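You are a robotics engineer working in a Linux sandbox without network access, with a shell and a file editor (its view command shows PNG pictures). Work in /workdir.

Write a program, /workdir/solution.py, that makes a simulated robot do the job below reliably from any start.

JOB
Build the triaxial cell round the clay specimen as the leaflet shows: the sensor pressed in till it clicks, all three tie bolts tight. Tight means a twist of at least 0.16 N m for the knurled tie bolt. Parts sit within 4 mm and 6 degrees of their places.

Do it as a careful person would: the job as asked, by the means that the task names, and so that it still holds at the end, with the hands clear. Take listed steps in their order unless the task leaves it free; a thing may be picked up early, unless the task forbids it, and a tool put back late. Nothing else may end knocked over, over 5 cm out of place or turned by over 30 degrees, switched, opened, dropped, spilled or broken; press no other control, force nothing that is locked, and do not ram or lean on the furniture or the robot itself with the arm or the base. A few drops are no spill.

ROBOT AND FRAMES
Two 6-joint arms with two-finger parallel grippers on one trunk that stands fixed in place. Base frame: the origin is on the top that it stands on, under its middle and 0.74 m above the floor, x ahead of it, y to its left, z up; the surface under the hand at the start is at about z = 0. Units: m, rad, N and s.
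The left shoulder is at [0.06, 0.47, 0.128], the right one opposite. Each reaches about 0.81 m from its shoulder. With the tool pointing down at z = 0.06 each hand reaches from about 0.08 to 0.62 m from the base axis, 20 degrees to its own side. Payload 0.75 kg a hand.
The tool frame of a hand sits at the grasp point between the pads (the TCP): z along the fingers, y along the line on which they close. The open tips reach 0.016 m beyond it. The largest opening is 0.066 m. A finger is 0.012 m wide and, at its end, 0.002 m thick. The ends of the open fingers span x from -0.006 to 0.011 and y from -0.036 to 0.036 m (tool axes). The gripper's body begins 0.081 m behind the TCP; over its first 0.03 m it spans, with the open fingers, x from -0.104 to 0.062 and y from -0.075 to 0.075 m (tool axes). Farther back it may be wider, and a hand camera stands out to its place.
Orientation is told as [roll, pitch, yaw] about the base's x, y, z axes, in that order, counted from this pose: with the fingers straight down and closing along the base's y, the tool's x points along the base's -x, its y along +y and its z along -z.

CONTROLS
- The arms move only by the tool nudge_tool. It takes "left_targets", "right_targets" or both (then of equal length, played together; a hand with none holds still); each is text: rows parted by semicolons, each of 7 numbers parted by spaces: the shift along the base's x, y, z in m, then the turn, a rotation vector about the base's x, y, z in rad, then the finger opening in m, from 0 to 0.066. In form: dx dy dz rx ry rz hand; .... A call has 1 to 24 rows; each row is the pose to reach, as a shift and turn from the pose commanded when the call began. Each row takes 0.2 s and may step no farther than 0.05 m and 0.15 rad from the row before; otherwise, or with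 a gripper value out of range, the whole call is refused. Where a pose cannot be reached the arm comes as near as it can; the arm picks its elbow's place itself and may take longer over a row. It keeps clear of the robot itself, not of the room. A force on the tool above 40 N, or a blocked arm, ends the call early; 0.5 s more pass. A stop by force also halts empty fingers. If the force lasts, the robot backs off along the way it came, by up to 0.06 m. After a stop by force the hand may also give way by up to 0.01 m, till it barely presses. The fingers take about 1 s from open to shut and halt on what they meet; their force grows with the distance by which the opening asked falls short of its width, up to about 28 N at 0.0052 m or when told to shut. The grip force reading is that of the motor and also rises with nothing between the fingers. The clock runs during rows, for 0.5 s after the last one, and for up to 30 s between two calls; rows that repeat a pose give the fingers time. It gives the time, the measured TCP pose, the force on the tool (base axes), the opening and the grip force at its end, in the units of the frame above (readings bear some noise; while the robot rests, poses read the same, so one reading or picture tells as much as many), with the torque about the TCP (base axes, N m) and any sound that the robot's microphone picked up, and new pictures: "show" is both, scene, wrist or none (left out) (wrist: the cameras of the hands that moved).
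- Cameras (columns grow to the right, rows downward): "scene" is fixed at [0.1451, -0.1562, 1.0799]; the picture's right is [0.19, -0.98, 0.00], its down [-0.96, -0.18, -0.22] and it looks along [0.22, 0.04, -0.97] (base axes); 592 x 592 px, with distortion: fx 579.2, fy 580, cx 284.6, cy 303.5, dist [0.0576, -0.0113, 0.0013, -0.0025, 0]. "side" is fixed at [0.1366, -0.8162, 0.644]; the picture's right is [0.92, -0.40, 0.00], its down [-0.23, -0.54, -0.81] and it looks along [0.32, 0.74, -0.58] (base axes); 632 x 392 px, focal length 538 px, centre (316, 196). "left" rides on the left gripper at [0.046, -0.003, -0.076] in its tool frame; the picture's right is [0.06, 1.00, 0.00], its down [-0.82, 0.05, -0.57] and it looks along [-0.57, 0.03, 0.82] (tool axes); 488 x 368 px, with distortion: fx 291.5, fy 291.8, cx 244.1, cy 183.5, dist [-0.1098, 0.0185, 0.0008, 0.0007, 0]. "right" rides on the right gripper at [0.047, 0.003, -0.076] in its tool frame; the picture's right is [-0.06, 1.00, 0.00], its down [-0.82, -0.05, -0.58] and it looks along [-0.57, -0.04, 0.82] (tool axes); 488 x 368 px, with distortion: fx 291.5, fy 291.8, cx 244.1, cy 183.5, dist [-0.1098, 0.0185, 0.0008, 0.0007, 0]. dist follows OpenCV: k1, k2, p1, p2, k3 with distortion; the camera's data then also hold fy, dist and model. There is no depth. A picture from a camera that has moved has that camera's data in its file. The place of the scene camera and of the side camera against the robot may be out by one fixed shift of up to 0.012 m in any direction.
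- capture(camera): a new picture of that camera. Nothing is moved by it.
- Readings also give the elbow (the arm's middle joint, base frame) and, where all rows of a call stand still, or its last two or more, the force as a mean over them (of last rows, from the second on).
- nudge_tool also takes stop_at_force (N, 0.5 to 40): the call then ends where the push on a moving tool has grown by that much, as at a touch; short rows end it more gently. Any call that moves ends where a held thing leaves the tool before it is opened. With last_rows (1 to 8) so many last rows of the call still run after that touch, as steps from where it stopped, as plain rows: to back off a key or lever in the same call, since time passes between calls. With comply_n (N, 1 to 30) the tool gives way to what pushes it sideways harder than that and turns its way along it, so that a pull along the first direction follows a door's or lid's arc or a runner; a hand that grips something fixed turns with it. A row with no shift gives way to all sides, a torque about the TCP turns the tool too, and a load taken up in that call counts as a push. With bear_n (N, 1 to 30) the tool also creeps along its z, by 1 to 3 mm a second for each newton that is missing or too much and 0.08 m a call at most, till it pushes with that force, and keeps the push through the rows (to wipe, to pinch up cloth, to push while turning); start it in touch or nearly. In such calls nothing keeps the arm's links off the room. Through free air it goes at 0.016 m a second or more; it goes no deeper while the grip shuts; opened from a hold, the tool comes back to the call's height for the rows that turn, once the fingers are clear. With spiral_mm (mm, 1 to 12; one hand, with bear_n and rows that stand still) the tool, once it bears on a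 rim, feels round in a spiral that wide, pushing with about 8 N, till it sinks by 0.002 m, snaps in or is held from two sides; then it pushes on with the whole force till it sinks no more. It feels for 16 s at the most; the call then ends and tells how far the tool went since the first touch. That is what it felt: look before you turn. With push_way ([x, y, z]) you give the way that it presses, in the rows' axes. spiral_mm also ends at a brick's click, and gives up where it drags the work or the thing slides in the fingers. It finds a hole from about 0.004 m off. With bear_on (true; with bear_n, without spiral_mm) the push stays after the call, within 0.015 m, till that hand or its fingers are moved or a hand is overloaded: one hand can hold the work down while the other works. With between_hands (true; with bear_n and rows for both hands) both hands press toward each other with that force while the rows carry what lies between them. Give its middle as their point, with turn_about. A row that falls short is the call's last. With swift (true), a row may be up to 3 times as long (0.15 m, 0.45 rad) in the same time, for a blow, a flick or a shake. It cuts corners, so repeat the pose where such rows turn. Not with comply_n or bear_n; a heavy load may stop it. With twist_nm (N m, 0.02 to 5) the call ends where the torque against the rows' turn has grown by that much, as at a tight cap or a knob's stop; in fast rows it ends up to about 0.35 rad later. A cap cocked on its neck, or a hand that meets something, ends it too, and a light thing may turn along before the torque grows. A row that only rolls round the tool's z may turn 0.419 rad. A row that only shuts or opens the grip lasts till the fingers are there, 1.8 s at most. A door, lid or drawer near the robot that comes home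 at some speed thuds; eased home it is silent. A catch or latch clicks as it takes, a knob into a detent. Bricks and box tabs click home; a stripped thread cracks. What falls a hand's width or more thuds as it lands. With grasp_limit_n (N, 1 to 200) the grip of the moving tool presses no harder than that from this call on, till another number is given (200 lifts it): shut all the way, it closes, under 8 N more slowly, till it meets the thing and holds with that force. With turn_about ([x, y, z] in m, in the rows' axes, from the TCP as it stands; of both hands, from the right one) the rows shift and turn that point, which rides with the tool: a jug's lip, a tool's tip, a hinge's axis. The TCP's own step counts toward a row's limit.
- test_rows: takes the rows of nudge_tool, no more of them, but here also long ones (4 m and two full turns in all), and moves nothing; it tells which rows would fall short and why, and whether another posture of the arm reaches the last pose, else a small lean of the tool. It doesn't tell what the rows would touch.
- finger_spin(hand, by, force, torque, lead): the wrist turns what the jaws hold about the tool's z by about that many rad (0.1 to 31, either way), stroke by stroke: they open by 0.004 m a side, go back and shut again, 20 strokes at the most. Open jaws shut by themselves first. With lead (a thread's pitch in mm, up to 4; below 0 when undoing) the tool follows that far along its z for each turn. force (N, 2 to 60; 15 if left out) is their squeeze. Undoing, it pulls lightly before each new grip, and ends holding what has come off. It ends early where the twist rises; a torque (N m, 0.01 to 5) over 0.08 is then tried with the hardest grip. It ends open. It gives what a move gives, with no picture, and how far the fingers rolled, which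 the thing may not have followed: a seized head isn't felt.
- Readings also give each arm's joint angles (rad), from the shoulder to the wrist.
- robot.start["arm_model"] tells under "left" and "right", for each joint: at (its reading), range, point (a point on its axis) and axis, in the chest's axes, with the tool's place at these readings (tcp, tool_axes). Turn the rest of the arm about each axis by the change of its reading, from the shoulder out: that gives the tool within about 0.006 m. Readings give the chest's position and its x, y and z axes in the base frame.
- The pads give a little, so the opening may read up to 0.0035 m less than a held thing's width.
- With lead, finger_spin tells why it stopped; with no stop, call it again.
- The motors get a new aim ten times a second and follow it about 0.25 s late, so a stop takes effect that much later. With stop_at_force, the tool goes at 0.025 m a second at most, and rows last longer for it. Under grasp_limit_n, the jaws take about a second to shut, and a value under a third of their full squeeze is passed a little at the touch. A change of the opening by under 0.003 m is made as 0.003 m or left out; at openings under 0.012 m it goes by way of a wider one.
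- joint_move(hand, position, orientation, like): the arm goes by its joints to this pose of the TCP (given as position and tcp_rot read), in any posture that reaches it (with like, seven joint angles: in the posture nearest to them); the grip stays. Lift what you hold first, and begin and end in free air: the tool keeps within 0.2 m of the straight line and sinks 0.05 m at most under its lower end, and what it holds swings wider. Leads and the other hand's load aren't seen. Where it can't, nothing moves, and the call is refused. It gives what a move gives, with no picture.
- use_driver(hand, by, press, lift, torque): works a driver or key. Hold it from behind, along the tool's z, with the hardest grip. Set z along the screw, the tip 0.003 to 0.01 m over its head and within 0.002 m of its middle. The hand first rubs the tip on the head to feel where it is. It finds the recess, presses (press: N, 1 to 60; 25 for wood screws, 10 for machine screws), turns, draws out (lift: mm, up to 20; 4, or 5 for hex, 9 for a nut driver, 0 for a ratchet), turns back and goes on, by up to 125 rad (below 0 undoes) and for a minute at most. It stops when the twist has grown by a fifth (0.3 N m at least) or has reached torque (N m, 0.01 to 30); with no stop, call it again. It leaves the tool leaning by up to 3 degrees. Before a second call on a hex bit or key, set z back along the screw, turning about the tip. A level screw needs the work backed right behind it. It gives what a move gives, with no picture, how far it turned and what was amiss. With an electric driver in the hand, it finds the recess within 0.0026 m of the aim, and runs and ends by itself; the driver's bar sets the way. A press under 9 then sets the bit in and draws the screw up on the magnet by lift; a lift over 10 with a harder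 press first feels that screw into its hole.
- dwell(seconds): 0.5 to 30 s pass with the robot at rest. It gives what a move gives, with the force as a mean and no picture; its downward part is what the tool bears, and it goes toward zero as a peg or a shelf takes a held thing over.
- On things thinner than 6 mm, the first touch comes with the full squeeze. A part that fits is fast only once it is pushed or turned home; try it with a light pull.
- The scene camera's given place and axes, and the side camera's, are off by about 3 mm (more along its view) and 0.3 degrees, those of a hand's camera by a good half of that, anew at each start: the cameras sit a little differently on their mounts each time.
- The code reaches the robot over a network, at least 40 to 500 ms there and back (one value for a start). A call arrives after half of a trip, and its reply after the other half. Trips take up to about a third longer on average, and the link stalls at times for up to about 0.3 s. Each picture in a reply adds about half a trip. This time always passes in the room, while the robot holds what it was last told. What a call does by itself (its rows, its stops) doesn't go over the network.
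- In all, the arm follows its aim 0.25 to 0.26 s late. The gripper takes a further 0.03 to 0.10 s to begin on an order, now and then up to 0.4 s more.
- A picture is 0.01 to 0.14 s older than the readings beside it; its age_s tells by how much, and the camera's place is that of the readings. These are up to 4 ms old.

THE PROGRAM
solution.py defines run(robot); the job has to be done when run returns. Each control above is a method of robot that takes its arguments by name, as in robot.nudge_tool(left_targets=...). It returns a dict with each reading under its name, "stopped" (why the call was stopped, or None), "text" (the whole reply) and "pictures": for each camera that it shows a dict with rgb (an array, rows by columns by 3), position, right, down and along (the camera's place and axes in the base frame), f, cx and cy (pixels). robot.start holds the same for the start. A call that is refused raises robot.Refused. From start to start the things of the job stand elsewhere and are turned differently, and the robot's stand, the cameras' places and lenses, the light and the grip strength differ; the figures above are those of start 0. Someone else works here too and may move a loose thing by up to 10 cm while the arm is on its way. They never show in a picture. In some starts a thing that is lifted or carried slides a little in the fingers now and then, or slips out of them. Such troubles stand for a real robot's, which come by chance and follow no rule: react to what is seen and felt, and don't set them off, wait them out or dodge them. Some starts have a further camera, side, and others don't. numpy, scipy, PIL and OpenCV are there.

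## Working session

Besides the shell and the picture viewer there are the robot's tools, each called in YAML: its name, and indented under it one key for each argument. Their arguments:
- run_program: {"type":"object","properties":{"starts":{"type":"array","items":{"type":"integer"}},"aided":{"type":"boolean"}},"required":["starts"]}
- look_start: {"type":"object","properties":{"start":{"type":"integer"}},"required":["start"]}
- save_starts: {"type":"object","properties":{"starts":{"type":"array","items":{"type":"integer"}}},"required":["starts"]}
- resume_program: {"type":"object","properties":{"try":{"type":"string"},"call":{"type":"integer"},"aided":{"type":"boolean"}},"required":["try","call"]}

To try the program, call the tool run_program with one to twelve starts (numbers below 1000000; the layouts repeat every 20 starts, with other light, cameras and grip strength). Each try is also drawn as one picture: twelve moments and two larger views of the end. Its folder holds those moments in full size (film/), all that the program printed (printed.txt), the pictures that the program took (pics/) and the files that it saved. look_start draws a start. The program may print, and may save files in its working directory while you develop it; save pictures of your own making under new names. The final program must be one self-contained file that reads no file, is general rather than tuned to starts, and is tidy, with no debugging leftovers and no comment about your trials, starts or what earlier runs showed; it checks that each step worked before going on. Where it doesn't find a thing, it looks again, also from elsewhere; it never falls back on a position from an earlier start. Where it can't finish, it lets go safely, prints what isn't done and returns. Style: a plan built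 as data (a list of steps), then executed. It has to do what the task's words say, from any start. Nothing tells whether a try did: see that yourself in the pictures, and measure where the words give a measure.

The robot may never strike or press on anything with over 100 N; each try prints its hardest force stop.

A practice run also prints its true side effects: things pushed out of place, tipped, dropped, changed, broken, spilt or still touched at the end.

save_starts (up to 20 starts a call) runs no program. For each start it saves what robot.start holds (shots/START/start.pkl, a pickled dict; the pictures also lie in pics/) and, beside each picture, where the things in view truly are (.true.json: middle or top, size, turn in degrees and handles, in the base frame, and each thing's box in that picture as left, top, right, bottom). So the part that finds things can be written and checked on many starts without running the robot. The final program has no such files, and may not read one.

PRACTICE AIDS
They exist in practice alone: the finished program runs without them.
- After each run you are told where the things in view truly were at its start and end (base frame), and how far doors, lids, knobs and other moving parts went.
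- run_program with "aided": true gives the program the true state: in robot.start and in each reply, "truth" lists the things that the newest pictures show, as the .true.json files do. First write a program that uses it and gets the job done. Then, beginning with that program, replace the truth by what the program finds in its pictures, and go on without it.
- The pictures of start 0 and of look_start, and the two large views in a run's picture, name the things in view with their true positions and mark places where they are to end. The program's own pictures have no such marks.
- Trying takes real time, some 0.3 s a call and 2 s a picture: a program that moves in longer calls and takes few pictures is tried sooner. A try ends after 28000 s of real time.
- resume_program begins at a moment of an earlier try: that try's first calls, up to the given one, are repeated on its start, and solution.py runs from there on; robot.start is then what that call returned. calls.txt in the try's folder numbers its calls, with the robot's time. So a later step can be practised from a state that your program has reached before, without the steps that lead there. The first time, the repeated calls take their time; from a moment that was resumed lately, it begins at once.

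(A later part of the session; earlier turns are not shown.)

```bash
cd /workdir; ls; wc -l src/*; cat mk; cat tails/dev.py; cat tails/log.py
```

```text
arm.pkl
ba.pkl
ba.py
build.py
core.py
dev.txt
dl
dv.py
ed1.py
ed2.py
ed3.py
ed4.py
ed5.py
ed6.py
ed7.py
fit_fric.py
fit_q.py
kin.py
mk
mont.py
old
pics
plot.py
runs
shapefit.py
shots
sim.py
solution.py
src
start0
sub.py
t.py
t2.py
t3.py
t4.py
t5.py
t_b.py
t_e.py
t_f.py
t_fric.py
t_h.py
t_hand.py
t_k.py
t_k2.py
t_k3.py
t_m.py
t_p.py
t_r.py
t_s.py
t_s2.py
t_tr.py
t_x.py
tails
truth.py
v
vis0.py
  162 src/a_geometry.py
  195 src/b_shapes.py
  237 src/c_view.py
  145 src/d_world.py
  181 src/e_eyes.py
  240 src/f_planner.py
  162 src/g_arms.py
  504 src/h_job.py
 1826 total
#!/bin/bash
# ./mk "dict(...)" [tail]
echo "CFG = ${1:-dict()}" > tails/cfg.py; python3 build.py tails/log.py tails/cfg.py tails/dev.py $2
import os as _os, traceback as _tb, sys as _sys
np.set_printoptions(precision=1, suppress=True, linewidth=200)
_OUT = open('dev.txt', 'w')
def P(*a):
    _print(*a, file=_OUT, flush=True)
_print = print
def print(*a):
    _print(*a); P('!!!', *a)
def lean(frame): return np.arccos(np.clip(frame[2, 2], -1, 1))
def _wrap(cls, name, after=None, before=None):
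    f = getattr(cls, name)
    def g(self, *a, **k):
        if before: before(self, *a, **k)
        r = f(self, *a, **k)
        if after: after(self, r, *a, **k)
        return r
    setattr(cls, name, g)
_LOOKS = []
def _look(self, view, camera):
    n = self.arms.robot.n
    _LOOKS.append((n, camera, dict(view.seen), {k: self.world.seen_from(camera, k)[0] for k in self.world.shape}, _pk.dumps(self._before)))
    bad = [k for k, s in view.seen.items() if s is False]
    P(f'  {n} look {camera} ok:', ''.join(k[0] + k[-1] + ' ' for k, s in view.seen.items() if s), 'BAD' * bool(bad), *bad)
_v = Eyes.view
def _view(self, camera):
    v = _v(self, camera); self._before = dict(self.world.__dict__, shape=list(self.world.shape), value=dict(self.world.value), cov=self.world.cov.astype(np.float32), angles=dict(self.world.angles), holder=dict(self.world.holder)); return v
Eyes.view = _view
_wrap(Eyes, 'look', _look)
def _follow(self, r, hand, tools, free=True, **k):
    tools = self.world.tools_at(hand, tools)
    d = (self.world.tool(hand) - tools[-1])[:3, 3] * 1000
    P(f'  {self.robot.n} move {hand[0]} {len(tools)} rows t={self.reply["time_s"]:.0f} miss', d, *(['tz %.2f' % self.reply[hand + '_wrist_torque'][2]] if k else []), r or '', *[l for l in self.reply['text'].split('\n') if 'heard' in l])
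_wrap(Arms, 'drive', _follow)
_wrap(Arms, 'grip', lambda self, r, hand, opening, **k: P(f'  {self.robot.n} grip {hand[0]} {opening*1000:.0f} ->', self.reply[hand + '_opening'] * 1000, self.reply[hand + '_gripper_force'], r or ''))
_wrap(Arms, 'circle', before=lambda self, hand, axis, grasp, angle, **k: P('     circle %.2f' % angle, k.get('twist_nm', '')))
def _see(self, r, name, cameras):
    st = self._step; pose = self.world.pose(name)
    P('     offset', name, self.misses(name, self.seat(st))[0] * 1000, 'lean %.1f' % np.degrees(lean(pose)), '' if r else 'UNSEEN')
_wrap(Job, 'see', _see)
_wrap(Job, 'reach_for', before=lambda self, name, choice: P('TAKE', name, choice.hand, 'cost %.1f o%.0f' % (choice.cost, choice.opening * 1000), np.degrees(to_polar(choice.hand, self.world.pose(name) @ choice.grasp)[3:5])))
_wrap(Job, 'take', lambda self, r, step, choice: P('     in hand vs plan', log6(choice.grasp @ self.world.value[step.part]) * 1000))
_wrap(Job, 'lower', before=lambda self, *a: P('     LOWER'))
_wrap(Job, 'find_again', lambda self, r, name, *a: P('     FOUND', name, self.world.pose(name)[:3, 3] * 1000, 'lean %.0f' % np.degrees(lean(self.world.pose(name)))), lambda self, name, *a: print('find again', name, self.arms.robot.n))
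def _save(job, robot, k):
    _pk.dump((k, {**job.world.__dict__, 'shape': list(job.world.shape)}, {a: b for a, b in job.arms.__dict__.items() if a not in ('robot', 'world', 'reply')},
              {a: b for a, b in job.eyes.__dict__.items() if a not in ('arms', 'world', '_before')}, {a: b for a, b in job.__dict__.items() if a not in ('arms', 'world', 'eyes', 'planner', 'works', '_step')}), open(f'state_{robot.n}.pkl', 'wb'))
def _restore(robot, path):
    k, w, a, e, j = _pk.load(open(path, 'rb'))
    class _R: start = robot.start
    _W = World.__init__; World.__init__ = lambda s, start: s.__dict__.update(w, shape={n: SHAPES[n] for n in w['shape']})
    job = Job(robot); World.__init__ = _W
    job.arms.__dict__.update(a); job.eyes.__dict__.update(e); job.__dict__.update(j)
    robot.n = int(path.split('_')[-1][:-4])
    return job, k
def run(robot):
    robot = Logged(robot); cfg = CFG; calls = []
    try:
        if 'state' in cfg:
            job, first = _restore(robot, '/workdir/runs/' + cfg['state'])
        else:
            job, first = Job(robot), 0
            job.survey()
        for k, st in list(enumerate(plan()))[first:cfg.get('last', 99)]:
            job.arms.call('dwell', seconds=0.5); _save(job, robot, k); job._step = st
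            P('STEP', k, st.work, st.part, 'call', robot.n, 'cpu %.0f' % _time.process_time()); calls.append(robot.n)
            if not job.carry_out(st):
                print('GAVE UP', st.work, st.part); break
        for hand in HANDS: job.park(hand)
        job.arms.call('dwell', seconds=0.5); _save(job, robot, k + 1)
        P('END', {n: (inv(job.world.pose('base')) @ job.world.pose(n))[:3, 3] * 1000 for n in job.world.shape if job.world.holder[n]})
    except Exception:
        print(_tb.format_exc()[-600:])
    finally:
        _print('calls', *calls, robot.n)
        robot.dump(); _pk.dump(_LOOKS, open('looks.pkl', 'wb'))
import pickle as _pk, time as _time
class Logged:
    def __init__(s, robot, n0=0):
        s.robot, s.start, s.Refused, s.log, s.n = robot, robot.start, robot.Refused, [], n0
        s.log.append((n0, 'start', {}, s.strip(robot.start)))
    def strip(s, r):
        r = dict(r); r['pictures'] = {c: {k: v for k, v in p.items() if k != 'rgb'} for c, p in r.get('pictures', {}).items()}
        return r
    def __getattr__(s, name):
        def call(**kw):
            s.n += 1
            r = getattr(s.robot, name)(**kw)
            s.log.append((s.n, name, kw, s.strip(r)))
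            return r
        return call
    def dump(s):
        _pk.dump(s.log, open('log.pkl', 'wb'))
```

```bash
cd /workdir; cat src/h_job.py
```

```text
# ---------------------------------------------------------------- the plan

# The seat is given in the frame of what the part is on; the approach lists the offsets through which it comes in.
Step = namedtuple('Step', 'work part on seat approach')


def plan():
    """The steps of the leaflet. All three bolts are started before the first is made tight."""
    def step(work, part, seat, approach=(), on='base'):
        return Step(work, part, on, shift(seat * MM), np.reshape(approach, (-1, 3)) * MM)

    bolts = [(f'bolt {k + 1}', insert, level(bearing(insert))) for k, insert in enumerate(INSERTS)]
    return [step('press in', 'sensor', PORT + 18 * Z, [26 * Z, 17 * Z]),
            step('stand', 'stone 1', PEDESTAL_TOP * Z, [18 * Z, 8 * Z]),
            step('stand', 'clay', 50 * Z, [18 * Z, 8 * Z]),
            step('stand', 'stone 2', 120 * Z, [18 * Z, 8 * Z]),
            step('stand', 'cap', 128 * Z, [18 * Z, 8 * Z]),
            step('stand', 'tube', GASKET_TOP * Z, [134 * Z, 60 * Z, 13 * Z]),
            step('stand', 'head', 150 * Z, [22 * Z, 13 * Z]),
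            *[step('start', bolt, insert - 4 * Z, [out * outward + 11 * Z for out in (24, 17, 8, 0)])
              for bolt, insert, outward in bolts],
            *[step('tighten', bolt, insert - 10 * Z) for bolt, insert, _ in bolts],
            step('stand', 'ram', -6 * Z, [60 * Z, 49 * Z], on='head')]


# ---------------------------------------------------------------- getting about and searching

# Where each hand looks at first: the point (mirrored for the right hand), the heading and the tilt in degrees.
SWEEP = [('base', 0, 10), ('base', 50, -10), ('base', -50, 0), ((0.48, 0.12), 0, 0), ((0.52, 0.38), 20, 0),
         ((0.28, 0.42), 80, -15), ((0.16, 0.24), -70, -15), ((0.15, 0.05), -20, -10)]
FAINT = ('tube', 'ram')
SURVEY_HEIGHT = 0.23


class Rover:
    """Takes the arms about the table, and keeps track of where the parts are."""

    def __init__(self, robot):
        self.world = World(robot.start)
        self.arms, self.planner = Arms(robot, self.world), Planner(self.world)
        self.eyes = Eyes(self.world, self.arms)

    def travel(self, hand, route):
        stopped = self.arms.drive(hand, route)
        if stopped:
            raise Trouble(f'the {hand} arm was stopped on its way: {stopped}')

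    def park(self, hand):
        goal = from_polar(hand, [0.6 * np.sign(SHOULDER[hand][1]), 0.24, 0.3, 0, 0, 0])
        if gap(self.world.tool(hand), goal)[0] > 0.02:
            self.go(hand, goal, may_park=False)

    def go(self, hand, goal, may_park=True):
        """Goes to a frame by a clear way. If there is none the other arm leaves, and a narrower way will do."""
        try:
            route = self.planner.route(hand, goal)
        except Trouble:
            if may_park:
                self.park(OTHER[hand])
                return self.go(hand, goal, may_park=False)
            route = self.planner.route(hand, goal, 0.4 * WAY_MARGIN)
        self.travel(hand, route)

    def make_room(self, hand, tools):
        """Sends the other arm away if this one would come near it at these frames."""
        (centres, radii), (others, sizes) = self.planner.balls(hand, tools), self.planner.balls(OTHER[hand])
        if (cdist(centres, others) - radii[:, None] - sizes).min() < ARM_MARGIN + WAY_MARGIN:
            self.park(OTHER[hand])

    def lend_eye(self, hand, target, tools):
        """Has the other hand watch a point from the side, clear of this arm's frames. Gives the cameras to use."""
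        helper, planner = OTHER[hand], self.planner
        busy = planner.balls(hand, np.vstack([tools, self.world.tool(hand)[None]]))
        options = planner.viewpoints(helper, target, (0.15, 0.19, 0.24, 0.3))
        sights = (options @ self.world.value[helper, 'lens'])[:, :3, 3] - target
        own = (tools[-1] @ self.world.value[hand, 'lens'])[:3, 3] - target
        alike = (sights @ own / norm(sights, axis=1) / norm(own)) ** 2
        rays = target + np.linspace(0.2, 1, 9)[:, None, None] * sights
        screened = (cdist(rays.reshape(-1, 3), busy[0]) - busy[1]).min(1).reshape(9, len(sights)).min(0) < 12 * MM
        far_from_now = joint_length(self.world.angles_for(helper, options) - self.world.angles[helper])
        costs = (5 * norm(sights, axis=1) + 1.5 * alike + 2 * screened + 0.7 * far_from_now
                 + 1.5 * np.abs(sights[:, 2] / norm(sights, axis=1) - 0.5))
        with suppress(Trouble):
            self.travel(helper, planner.route(helper, planner.first_clear(helper, options, costs, busy)))
            return [hand, helper]
        self.make_room(hand, tools)
        return [hand]

    def look_at(self, hand, target, heading, tilt, distances=(0.3, 0.36, 0.42)):
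        """A picture of a point from high up, as nearly with that heading and tilt as can be; None if out of reach."""
        tools = self.planner.viewpoints(hand, target, distances, SURVEY_HEIGHT)
        _, _, height, headings, tilts, _ = to_polar(hand, tools).T
        costs = np.abs(headings - np.radians(heading)) + 2 * np.abs(tilts - np.radians(tilt)) + 4 * height
        with suppress(Trouble):
            self.go(hand, self.planner.first_clear(hand, tools, costs, None))
            return self.eyes.look(hand)

    def find(self, name, views, ways, hints=()):
        """Finds a part in pictures; with the rack come the bolts that stand in it."""
        if self.eyes.find(name, views, ways, hints) and name == 'rack':
            for k, socket in enumerate(BOLT_SOCKETS):
                pose = self.world.pose('rack') @ shift(np.r_[socket, RACK_TOP] * MM)
                self.world.add(f'bolt {k + 1}', BOLT, pose, spread([4, 4, 0.3], [5, 5, 0]))
                for view in self.eyes.recall(views):
                    self.eyes.track(view, f'bolt {k + 1}')

    def search(self, name, views, ways, hints=()):
        """Looks for a part from one place after another, first round the hints, till a close look bears a find out."""
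        places = list(table_grid(0.2, (0.13, -0.45), (0.6, 0.4)))
        if hints:
            near = hints[0][:3, 3] * (X + Y)
            places = [near, near] + sorted(places, key=lambda place: norm(place - near))
        for attempt, place in enumerate(places):
            if name not in self.world.shape:
                self.find(name, views, ways, hints if attempt < 4 else ())
            found = name in self.world.shape
            place = carry(self.world.pose(name), SHAPES[name].spots[0].point)[0] if found else place
            hand = min(HANDS, key=lambda hand: norm(place - SHOULDER[hand]))
            view = self.look_at(hand, place, (0, 60, -60)[attempt % 3], -10, (0.24, 0.3, 0.36))
            if view:
                views.append(view)
                if found and self.eyes.evidence(view, name, self.world.pose(name))[0] > 0.05:
                    return
            self.world.forget(name)
        raise Trouble(f'the {name} is nowhere to be seen')

    def survey(self):
        """Finds all parts, and learns the errors of both arms from what their cameras show."""
        world = self.world
        for hand in HANDS:
            self.arms.anchor(hand)
            self.park(hand)
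        views = [self.eyes.view('scene')]
        wanted = ['leaflet'] + [name for name in SHAPES if name != 'leaflet' and SHAPES[name] is not BOLT]
        for name in wanted:
            if name not in FAINT:
                self.find(name, views, [name == 'sensor'])
        if 'base' not in world.shape:
            self.search('base', views, [False])
        for hand in HANDS:
            side = np.sign(SHOULDER[hand][1])
            for point, heading, tilt in SWEEP:
                target = world.pose('base')[:3, 3] if point == 'base' else np.array([point[0], side * point[1], 0.02])
                views += filter(None, [self.look_at(hand, target, side * heading, tilt)])
        for name in wanted:
            if name not in world.shape:
                self.find(name, views, [name == 'sensor'])
        for name in wanted[1:]:
            votes = [self.eyes.evidence(view, name, world.pose(name))[0]
                     for view in self.eyes.recall(views) if name in world.shape]
            if sum(votes) < 0.8 and not (name == 'rack' and votes):
                self.search(name, views, [name == 'sensor'])

    def find_again(self, name, hints=()):
        """For a part that is not where it was thought to be."""
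        hints = [self.world.pose(name), *hints]
        self.world.forget(name)
        ways = [False, True] if name.split()[0] in LONG_PARTS else [False]
        self.search(name, [self.eyes.look('scene')], ways, hints)

    def check_table(self):
        """Finds those loose parts again that have gone missing from the pictures."""
        self.eyes.look('scene')
        for name in SHAPES:
            loose = name not in SCENERY and not self.world.holder[name]
            if loose and (name not in self.world.shape or self.eyes.missed[name] > 2):
                self.find_again(name)


# ---------------------------------------------------------------- the job

ATTEMPTS, STROKES = 7, 60
TABLE_APPROACH = np.outer([LIFT, LIFT - 4 * MM], Z)
RUN_IN_TWIST, TIGHT_TWIST = 0.15, 0.22


class Job(Rover):
    """Carries the steps out. Seats are passed on as functions, since each picture refines them."""

    def __init__(self, robot):
        super().__init__(robot)
        self.busy, self.width = None, 0        # the hand that is round a part, and the part's width there
        self.origin = {}                       # where each part was taken from
        self.works = {'stand': self.stand, 'press in': self.press_in, 'start': self.start, 'tighten': self.tighten}

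    # ---- taking and letting go

    def holds(self):
        return abs(self.world.opening[self.busy] - self.width) < 4 * MM

    def see(self, name, cameras):
        """Looks with these cameras; says whether one of them shows the part."""
        seen = False
        for camera in cameras:
            view = self.eyes.look(camera)
            seen |= bool(view.seen[name] or self.eyes.track(view, name, WIDE_LEEWAY))
        return seen

    def see_held(self, name, cameras):
        """Measures how a part sits in the hand, where it may have slid."""
        if not self.holds():
            raise Trouble(f'the {name} has left the hand')
        self.world.loosen(name, spread(0.2, [4, 4, 1]))
        self.see(name, cameras)

    def reach_for(self, name, choice):
        """Brings the open fingers round a part, looking on the way."""
        world, arms, hand, shape = self.world, self.arms, choice.hand, SHAPES[name]
        above_part = axis_ends(shape)[1, 2] - shape.grip.height + 14 * MM

        def backed_off(distance):
            return world.pose(name) @ choice.grasp @ shift(-distance * Z)

        self.make_room(hand, np.array([backed_off(0), backed_off(STAND_OFF), shift(LIFT * Z) @ backed_off(0)]))
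        arms.jaws[hand] = choice.opening
        self.go(hand, backed_off(STAND_OFF))
        self.busy, self.width, expected = hand, choice.width, world.pose(name)
        for distance, then in ((STAND_OFF, above_part), (above_part, 0), (0, None)):
            if self.eyes.look(hand).seen[name] is False or gap(expected, world.pose(name))[0] > 12 * MM:
                raise Trouble(f'the {name} is not where it was')
            if distance < STAND_OFF:
                arms.settle(hand, backed_off(distance), 1.2 * MM)
            if then is not None and arms.line(hand, backed_off(then)):
                raise Trouble(f'the hand was stopped on its way to the {name}')

    def shut(self, name):
        self.arms.grip(self.busy, 0, grasp_limit_n=SHAPES[name].grip.squeeze)
        if not self.holds():
            raise Trouble(f'the fingers have missed the {name}')

    def take(self, step, choice):
        name, hand = step.part, choice.hand
        self.reach_for(name, choice)
        self.shut(name)
        if name not in self.origin or not self.is_near_seat(step):
            self.origin[name] = self.world.pose(name)
        self.world.grasp(name, hand)
        if self.is_near_seat(step):
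            self.back_out(step)
        else:
            self.arms.line(hand, shift(LIFT * Z) @ self.world.tool(hand), free=False)
        self.see_held(name, [hand])

    def withdraw(self):
        """Draws the open hand back along its fingers, as far as the arm gets."""
        hand, self.busy = self.busy, None
        tools = self.world.tool(hand) @ shift(-np.linspace(0, STAND_OFF, 15)[:, None] * Z)
        self.arms.line(hand, tools[np.cumprod(self.planner.ease(hand, tools[1:]) > -0.02).sum()])
        self.arms.jaws[hand] = WIDE_OPEN

    def let_go(self, name):
        self.arms.grip(self.busy, release_opening(SHAPES[name]))
        self.world.hand_over(name, None)
        self.world.loosen(name, spread(0.7, [12, 12, 5]))
        self.world.loosen('base', SHOVE / 3)
        self.withdraw()

    # ---- bringing a part to a seat

    def seat(self, step):
        """Where a part is to go. A bolt comes in lined up with its slot in the head plate."""
        seat = self.world.pose(step.on) @ step.seat
        if step.work == 'start':
            way = min(carry(inv(seat) @ self.world.pose('head'), SLOTS * MM), key=lambda way: norm(way[:2]))
            seat = seat @ exp6(np.r_[0 * Z, np.cross(Z, way / norm(way))])
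        return seat

    def approach(self, step):
        return step.approach @ self.world.pose(step.on)[:3, :3].T

    def misses(self, name, pose):
        """How far the lower and the upper end of a part are from where a pose has them."""
        ends = axis_ends(SHAPES[name])
        return carry(self.world.pose(name), ends) - carry(pose, ends)

    def is_near_seat(self, step):
        ways = np.vstack([self.approach(step), 0 * Z])
        return norm(self.misses(step.part, self.seat(step))[0] - ways, axis=1).min() < 40 * MM

    def tool_for(self, name, pose):
        return pose @ inv(self.world.value[name])

    def hover(self, name, seat, way, cameras, within=1.2 * MM):
        """Holds a part at an offset from its seat, correcting by what the cameras show."""
        for _ in range(3):
            ends = carry(self.world.value[name], axis_ends(SHAPES[name]))
            self.arms.settle(self.busy, self.tool_for(name, shift(way) @ seat()), within, ends)
            self.see_held(name, cameras)
            miss = stray(self.misses(name, shift(way) @ seat()))
            if miss < 1.2 * within:
                return
        if miss > 3.5 * MM:
            raise Trouble(f'the {name} cannot be held true to its seat')

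    def bring(self, name, seat, approach):
        """Carries a held part through the offsets of its approach. Gives the cameras that watch it there."""
        tools = self.tool_for(name, shift(np.vstack([approach, 0 * Z])) @ seat())
        cameras = self.lend_eye(self.busy, seat()[:3, 3], tools)
        above = shift(12 * MM * Z) @ tools[0]
        self.go(self.busy, above if self.planner.ease(self.busy, above) > 0.02 else tools[0])
        self.see_held(name, cameras)
        if self.eyes.missed['base'] > 2:
            raise Trouble('the base is not where it was')
        for k, way in enumerate(approach):
            self.hover(name, seat, way, cameras, (1.2 if k else 2.5) * MM)
        return cameras

    def lower(self, name, seat, hover, cameras, proud=1.2 * MM):
        """Lowers a part till it stands on its seat. If it lands beside it, it is lifted and lowered anew."""
        beyond = 1.5 * MM
        for attempt in range(8):
            above = self.misses(name, seat())[:, 2].min()
            for height in [*np.arange(above - 14 * MM, 4 * MM, -14 * MM), -beyond]:
                self.arms.line(self.busy, self.tool_for(name, shift(height * Z) @ seat()), 0.005, free=False)
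                if self.misses(name, seat())[:, 2].min() > height + 6 * MM:
                    break
            self.see_held(name, cameras)
            misses = self.misses(name, seat())
            above, centred = misses[:, 2].min(), norm(misses[0, :2]) < (1.4 + 0.2 * attempt) * MM
            if centred and above < proud + 0.3 * beyond:
                return
            if centred and above < proud + 4 * MM and beyond < 4 * MM:
                beyond = min(beyond + above, 5 * MM)
            else:
                self.arms.line(self.busy, shift((hover[2] - above) * Z) @ self.world.tool(self.busy), free=False)
                self.hover(name, seat, hover, cameras)
                beyond = 1.5 * MM
        raise Trouble(f'the {name} does not go down on its seat')

    def back_out(self, step):
        """Takes a held part back through the offsets of its approach."""
        ways = np.vstack([self.approach(step), 0 * Z])
        now = self.misses(step.part, self.seat(step))[0]
        start = self.world.tool(self.busy)
        nearest = norm(ways - now, axis=1).argmin()
        for way in ways[:min(nearest + 1, len(ways) - 1)][::-1]:
            self.arms.line(self.busy, shift(way - ways[nearest] + (ways[nearest] - now) * Z) @ start, 0.007, free=False)

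    def put_down(self, name, spot):
        """Sets a held part down away from the cell."""
        cameras = self.bring(name, lambda: spot, TABLE_APPROACH)
        self.lower(name, lambda: spot, TABLE_APPROACH[-1], cameras, 2 * MM)
        self.let_go(name)
        self.see(name, cameras)

    def fetch(self, step, turning=0):
        """Takes a part, by way of the table if no one grasp will do, and holds it over its seat."""
        name, planner, world = step.part, self.planner, self.world
        task = self.seat(step), self.approach(step), turning
        for stopovers in range(2 * (not world.in_hand(name))):
            endings = planner.endings(name, world.pose(name), *task)
            choice = planner.choose(name, world.pose(name), endings)
            if choice.cost < np.inf:
                self.take(step, choice)
                break
            if stopovers:
                raise Trouble(f'no hand can bring the {name} to its place')
            choice, spot = planner.stopover(name, endings)
            self.take(step, choice)
            self.put_down(name, spot)
        turned = planner.best_turn(name, *task)

        def seat():
            return self.seat(step) @ turned

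        return seat, self.bring(name, seat, task[1])

    # ---- the kinds of work

    def stand(self, step):
        name = step.part
        seat, cameras = self.fetch(step)
        self.lower(name, seat, step.approach[-1], cameras)
        self.let_go(name)
        if not self.see(name, cameras):
            raise Trouble(f'the {name} is not to be seen on its seat')
        if norm(self.misses(name, seat())[0]) > 2.7 * MM or gap(seat(), self.world.pose(name))[1] > 0.07:
            raise Trouble(f'the {name} does not sit true')
        self.world.hand_over(name, 'base')

    def press_in(self, step):
        name, arms = step.part, self.arms
        seat, cameras = self.fetch(step)
        arms.heard = ''
        self.lower(name, seat, step.approach[-1], cameras, 4 * MM)
        for force in (15, 19, 23):
            arms.push(self.busy, -force * Z, self.world.pose(name)[:3, 3])
            self.world.loosen('base', SHOVE)
            self.see_held(name, cameras)
            if 'snap' in arms.heard or 'click' in arms.heard:
                self.let_go(name)
                self.see(name, cameras)
                return self.world.hand_over(name, 'base')
        raise Trouble(f'the {name} has not clicked')

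    def pin(self, step):
        """A bolt whose thread has caught stands on the axis of its insert."""
        world = self.world
        height = (inv(world.pose('base')) @ world.pose(step.part))[2, 3]
        world.add(step.part, BOLT, shift(step.seat[:3, 3] * (X + Y) + height * Z), spread([0.3, 0.3, 2], [2, 2, 0]), 'base')
        world.loosen('base', SHOVE)
        world.loosen('head', spread([0.5, 0.5, 0.1], [2, 2, 15]))

    def start(self, step):
        """Puts a bolt in and turns it till its thread has caught, which a light pull tells."""
        name, world, arms = step.part, self.world, self.arms
        seat, cameras = self.fetch(step, turning=2)
        hand = self.busy
        for _ in range(3):
            self.lower(name, seat, step.approach[-1], cameras, 1.5 * MM)
            axis, grasp = seat(), inv(seat()) @ world.tool(hand)
            angle = self.planner.swing(hand, name, axis, grasp, 2.5)
            arms.circle(hand, shift(-2 * MM * Z) @ axis, grasp, -angle, free=False)
            before = world.tool(hand)
            arms.line(hand, shift(7 * MM * Z) @ before, 0.003, free=False)
            caught = self.holds() and (world.tool(hand) - before)[2, 3] < 3.5 * MM
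            if caught:
                self.pin(step)
                arms.grip(hand, release_opening(BOLT))
            arms.circle(hand, shift(3 * MM * Z) @ axis, rigid(turn(Z, -angle)) @ grasp, angle, free=caught)
            if caught:
                self.withdraw()
                if self.see(name, cameras):
                    return
                raise Trouble(f'the {name} does not stand in its insert')
            self.see_held(name, cameras)
        raise Trouble(f'the thread of the {name} does not catch')

    def tighten(self, step):
        """Runs a bolt down in long strokes. It is tight once it is down and a fresh grip at once meets the full twist."""
        name, world, arms = step.part, self.world, self.arms
        self.pin(step)
        choice = self.planner.choose_for_turning(name)
        hand, grasp, resisted = choice.hand, choice.grasp, False
        arc = self.planner.swing(hand, name, world.pose(name), grasp, 6)
        tools = world.pose(name) @ rigid(turn(Z, np.linspace(-arc, 0, 10))) @ grasp
        cameras = self.lend_eye(hand, carry(world.pose(name), BOLT.grip.floor * Z)[0], tools)
        self.reach_for(name, choice)
        for _ in range(STROKES):
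            self.shut(name)
            axis, testing = world.pose(name), resisted
            angle = self.planner.swing(hand, name, axis, grasp, 0.6 if testing else 6)
            stopped = arms.circle(hand, axis, grasp, -angle, free=False, twist_nm=TIGHT_TWIST if testing else RUN_IN_TWIST)
            resisted = 'torque' in (stopped or '')
            arms.grip(hand, release_opening(BOLT))
            left = wrap(bearing((inv(axis) @ world.tool(hand))[:3, 1]) - bearing(grasp[:3, 1]) + angle / 2) - angle / 2
            arms.circle(hand, axis, rigid(turn(Z, left)) @ grasp, -left)
            world.loosen(name, spread([0, 0, 0.2 - 0.15 * left], 0))
            world.loosen('base', SHOVE)
            if not self.see(name, cameras):
                raise Trouble(f'the {name} is lost from sight')
            if testing and resisted and self.misses(name, self.seat(step))[0, 2] < 1.3 * MM:
                return self.withdraw()
            arms.settle(hand, world.pose(name) @ grasp, 1.2 * MM)
        raise Trouble(f'the {name} does not get tight')

    # ---- trying again

    def recover(self, step, put_back):
        """After trouble, gets the hand clear. A part that is still held is backed out, and put back if asked."""
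        name, world, hand = step.part, self.world, self.busy
        if world.in_hand(name) and self.holds():
            if self.is_near_seat(step):
                self.back_out(step)
            if put_back:
                self.put_down(name, self.origin[name])
            return
        if world.in_hand(name):
            world.hand_over(name, None)
        if hand:
            self.arms.grip(hand, release_opening(SHAPES[name]))
            self.withdraw()
        if step.work != 'tighten':
            self.find_again(name, [self.origin.get(name, world.pose(name)), self.seat(step)])

    def carry_out(self, step):
        """Says whether the step could be done. If not, the hands end empty."""
        for attempt in range(ATTEMPTS):
            try:
                if attempt:
                    self.recover(step, put_back=attempt % 2 == 0)
                self.check_table()
                self.works[step.work](step)
                return True
            except Trouble as trouble:
                print(f'{step.work} {step.part}: {trouble}')
        with suppress(Trouble):
            self.recover(step, put_back=True)
        return False


def run(robot):
    job, steps = Job(robot), plan()
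    try:
        job.survey()
        while steps and job.carry_out(steps[0]):
            steps.pop(0)
        for hand in HANDS:
            job.park(hand)
    except Trouble as trouble:
        print(trouble)
    print('Not done: ' + ', '.join(f'{step.work} {step.part}' for step in steps) if steps else 'The cell is built.')
```

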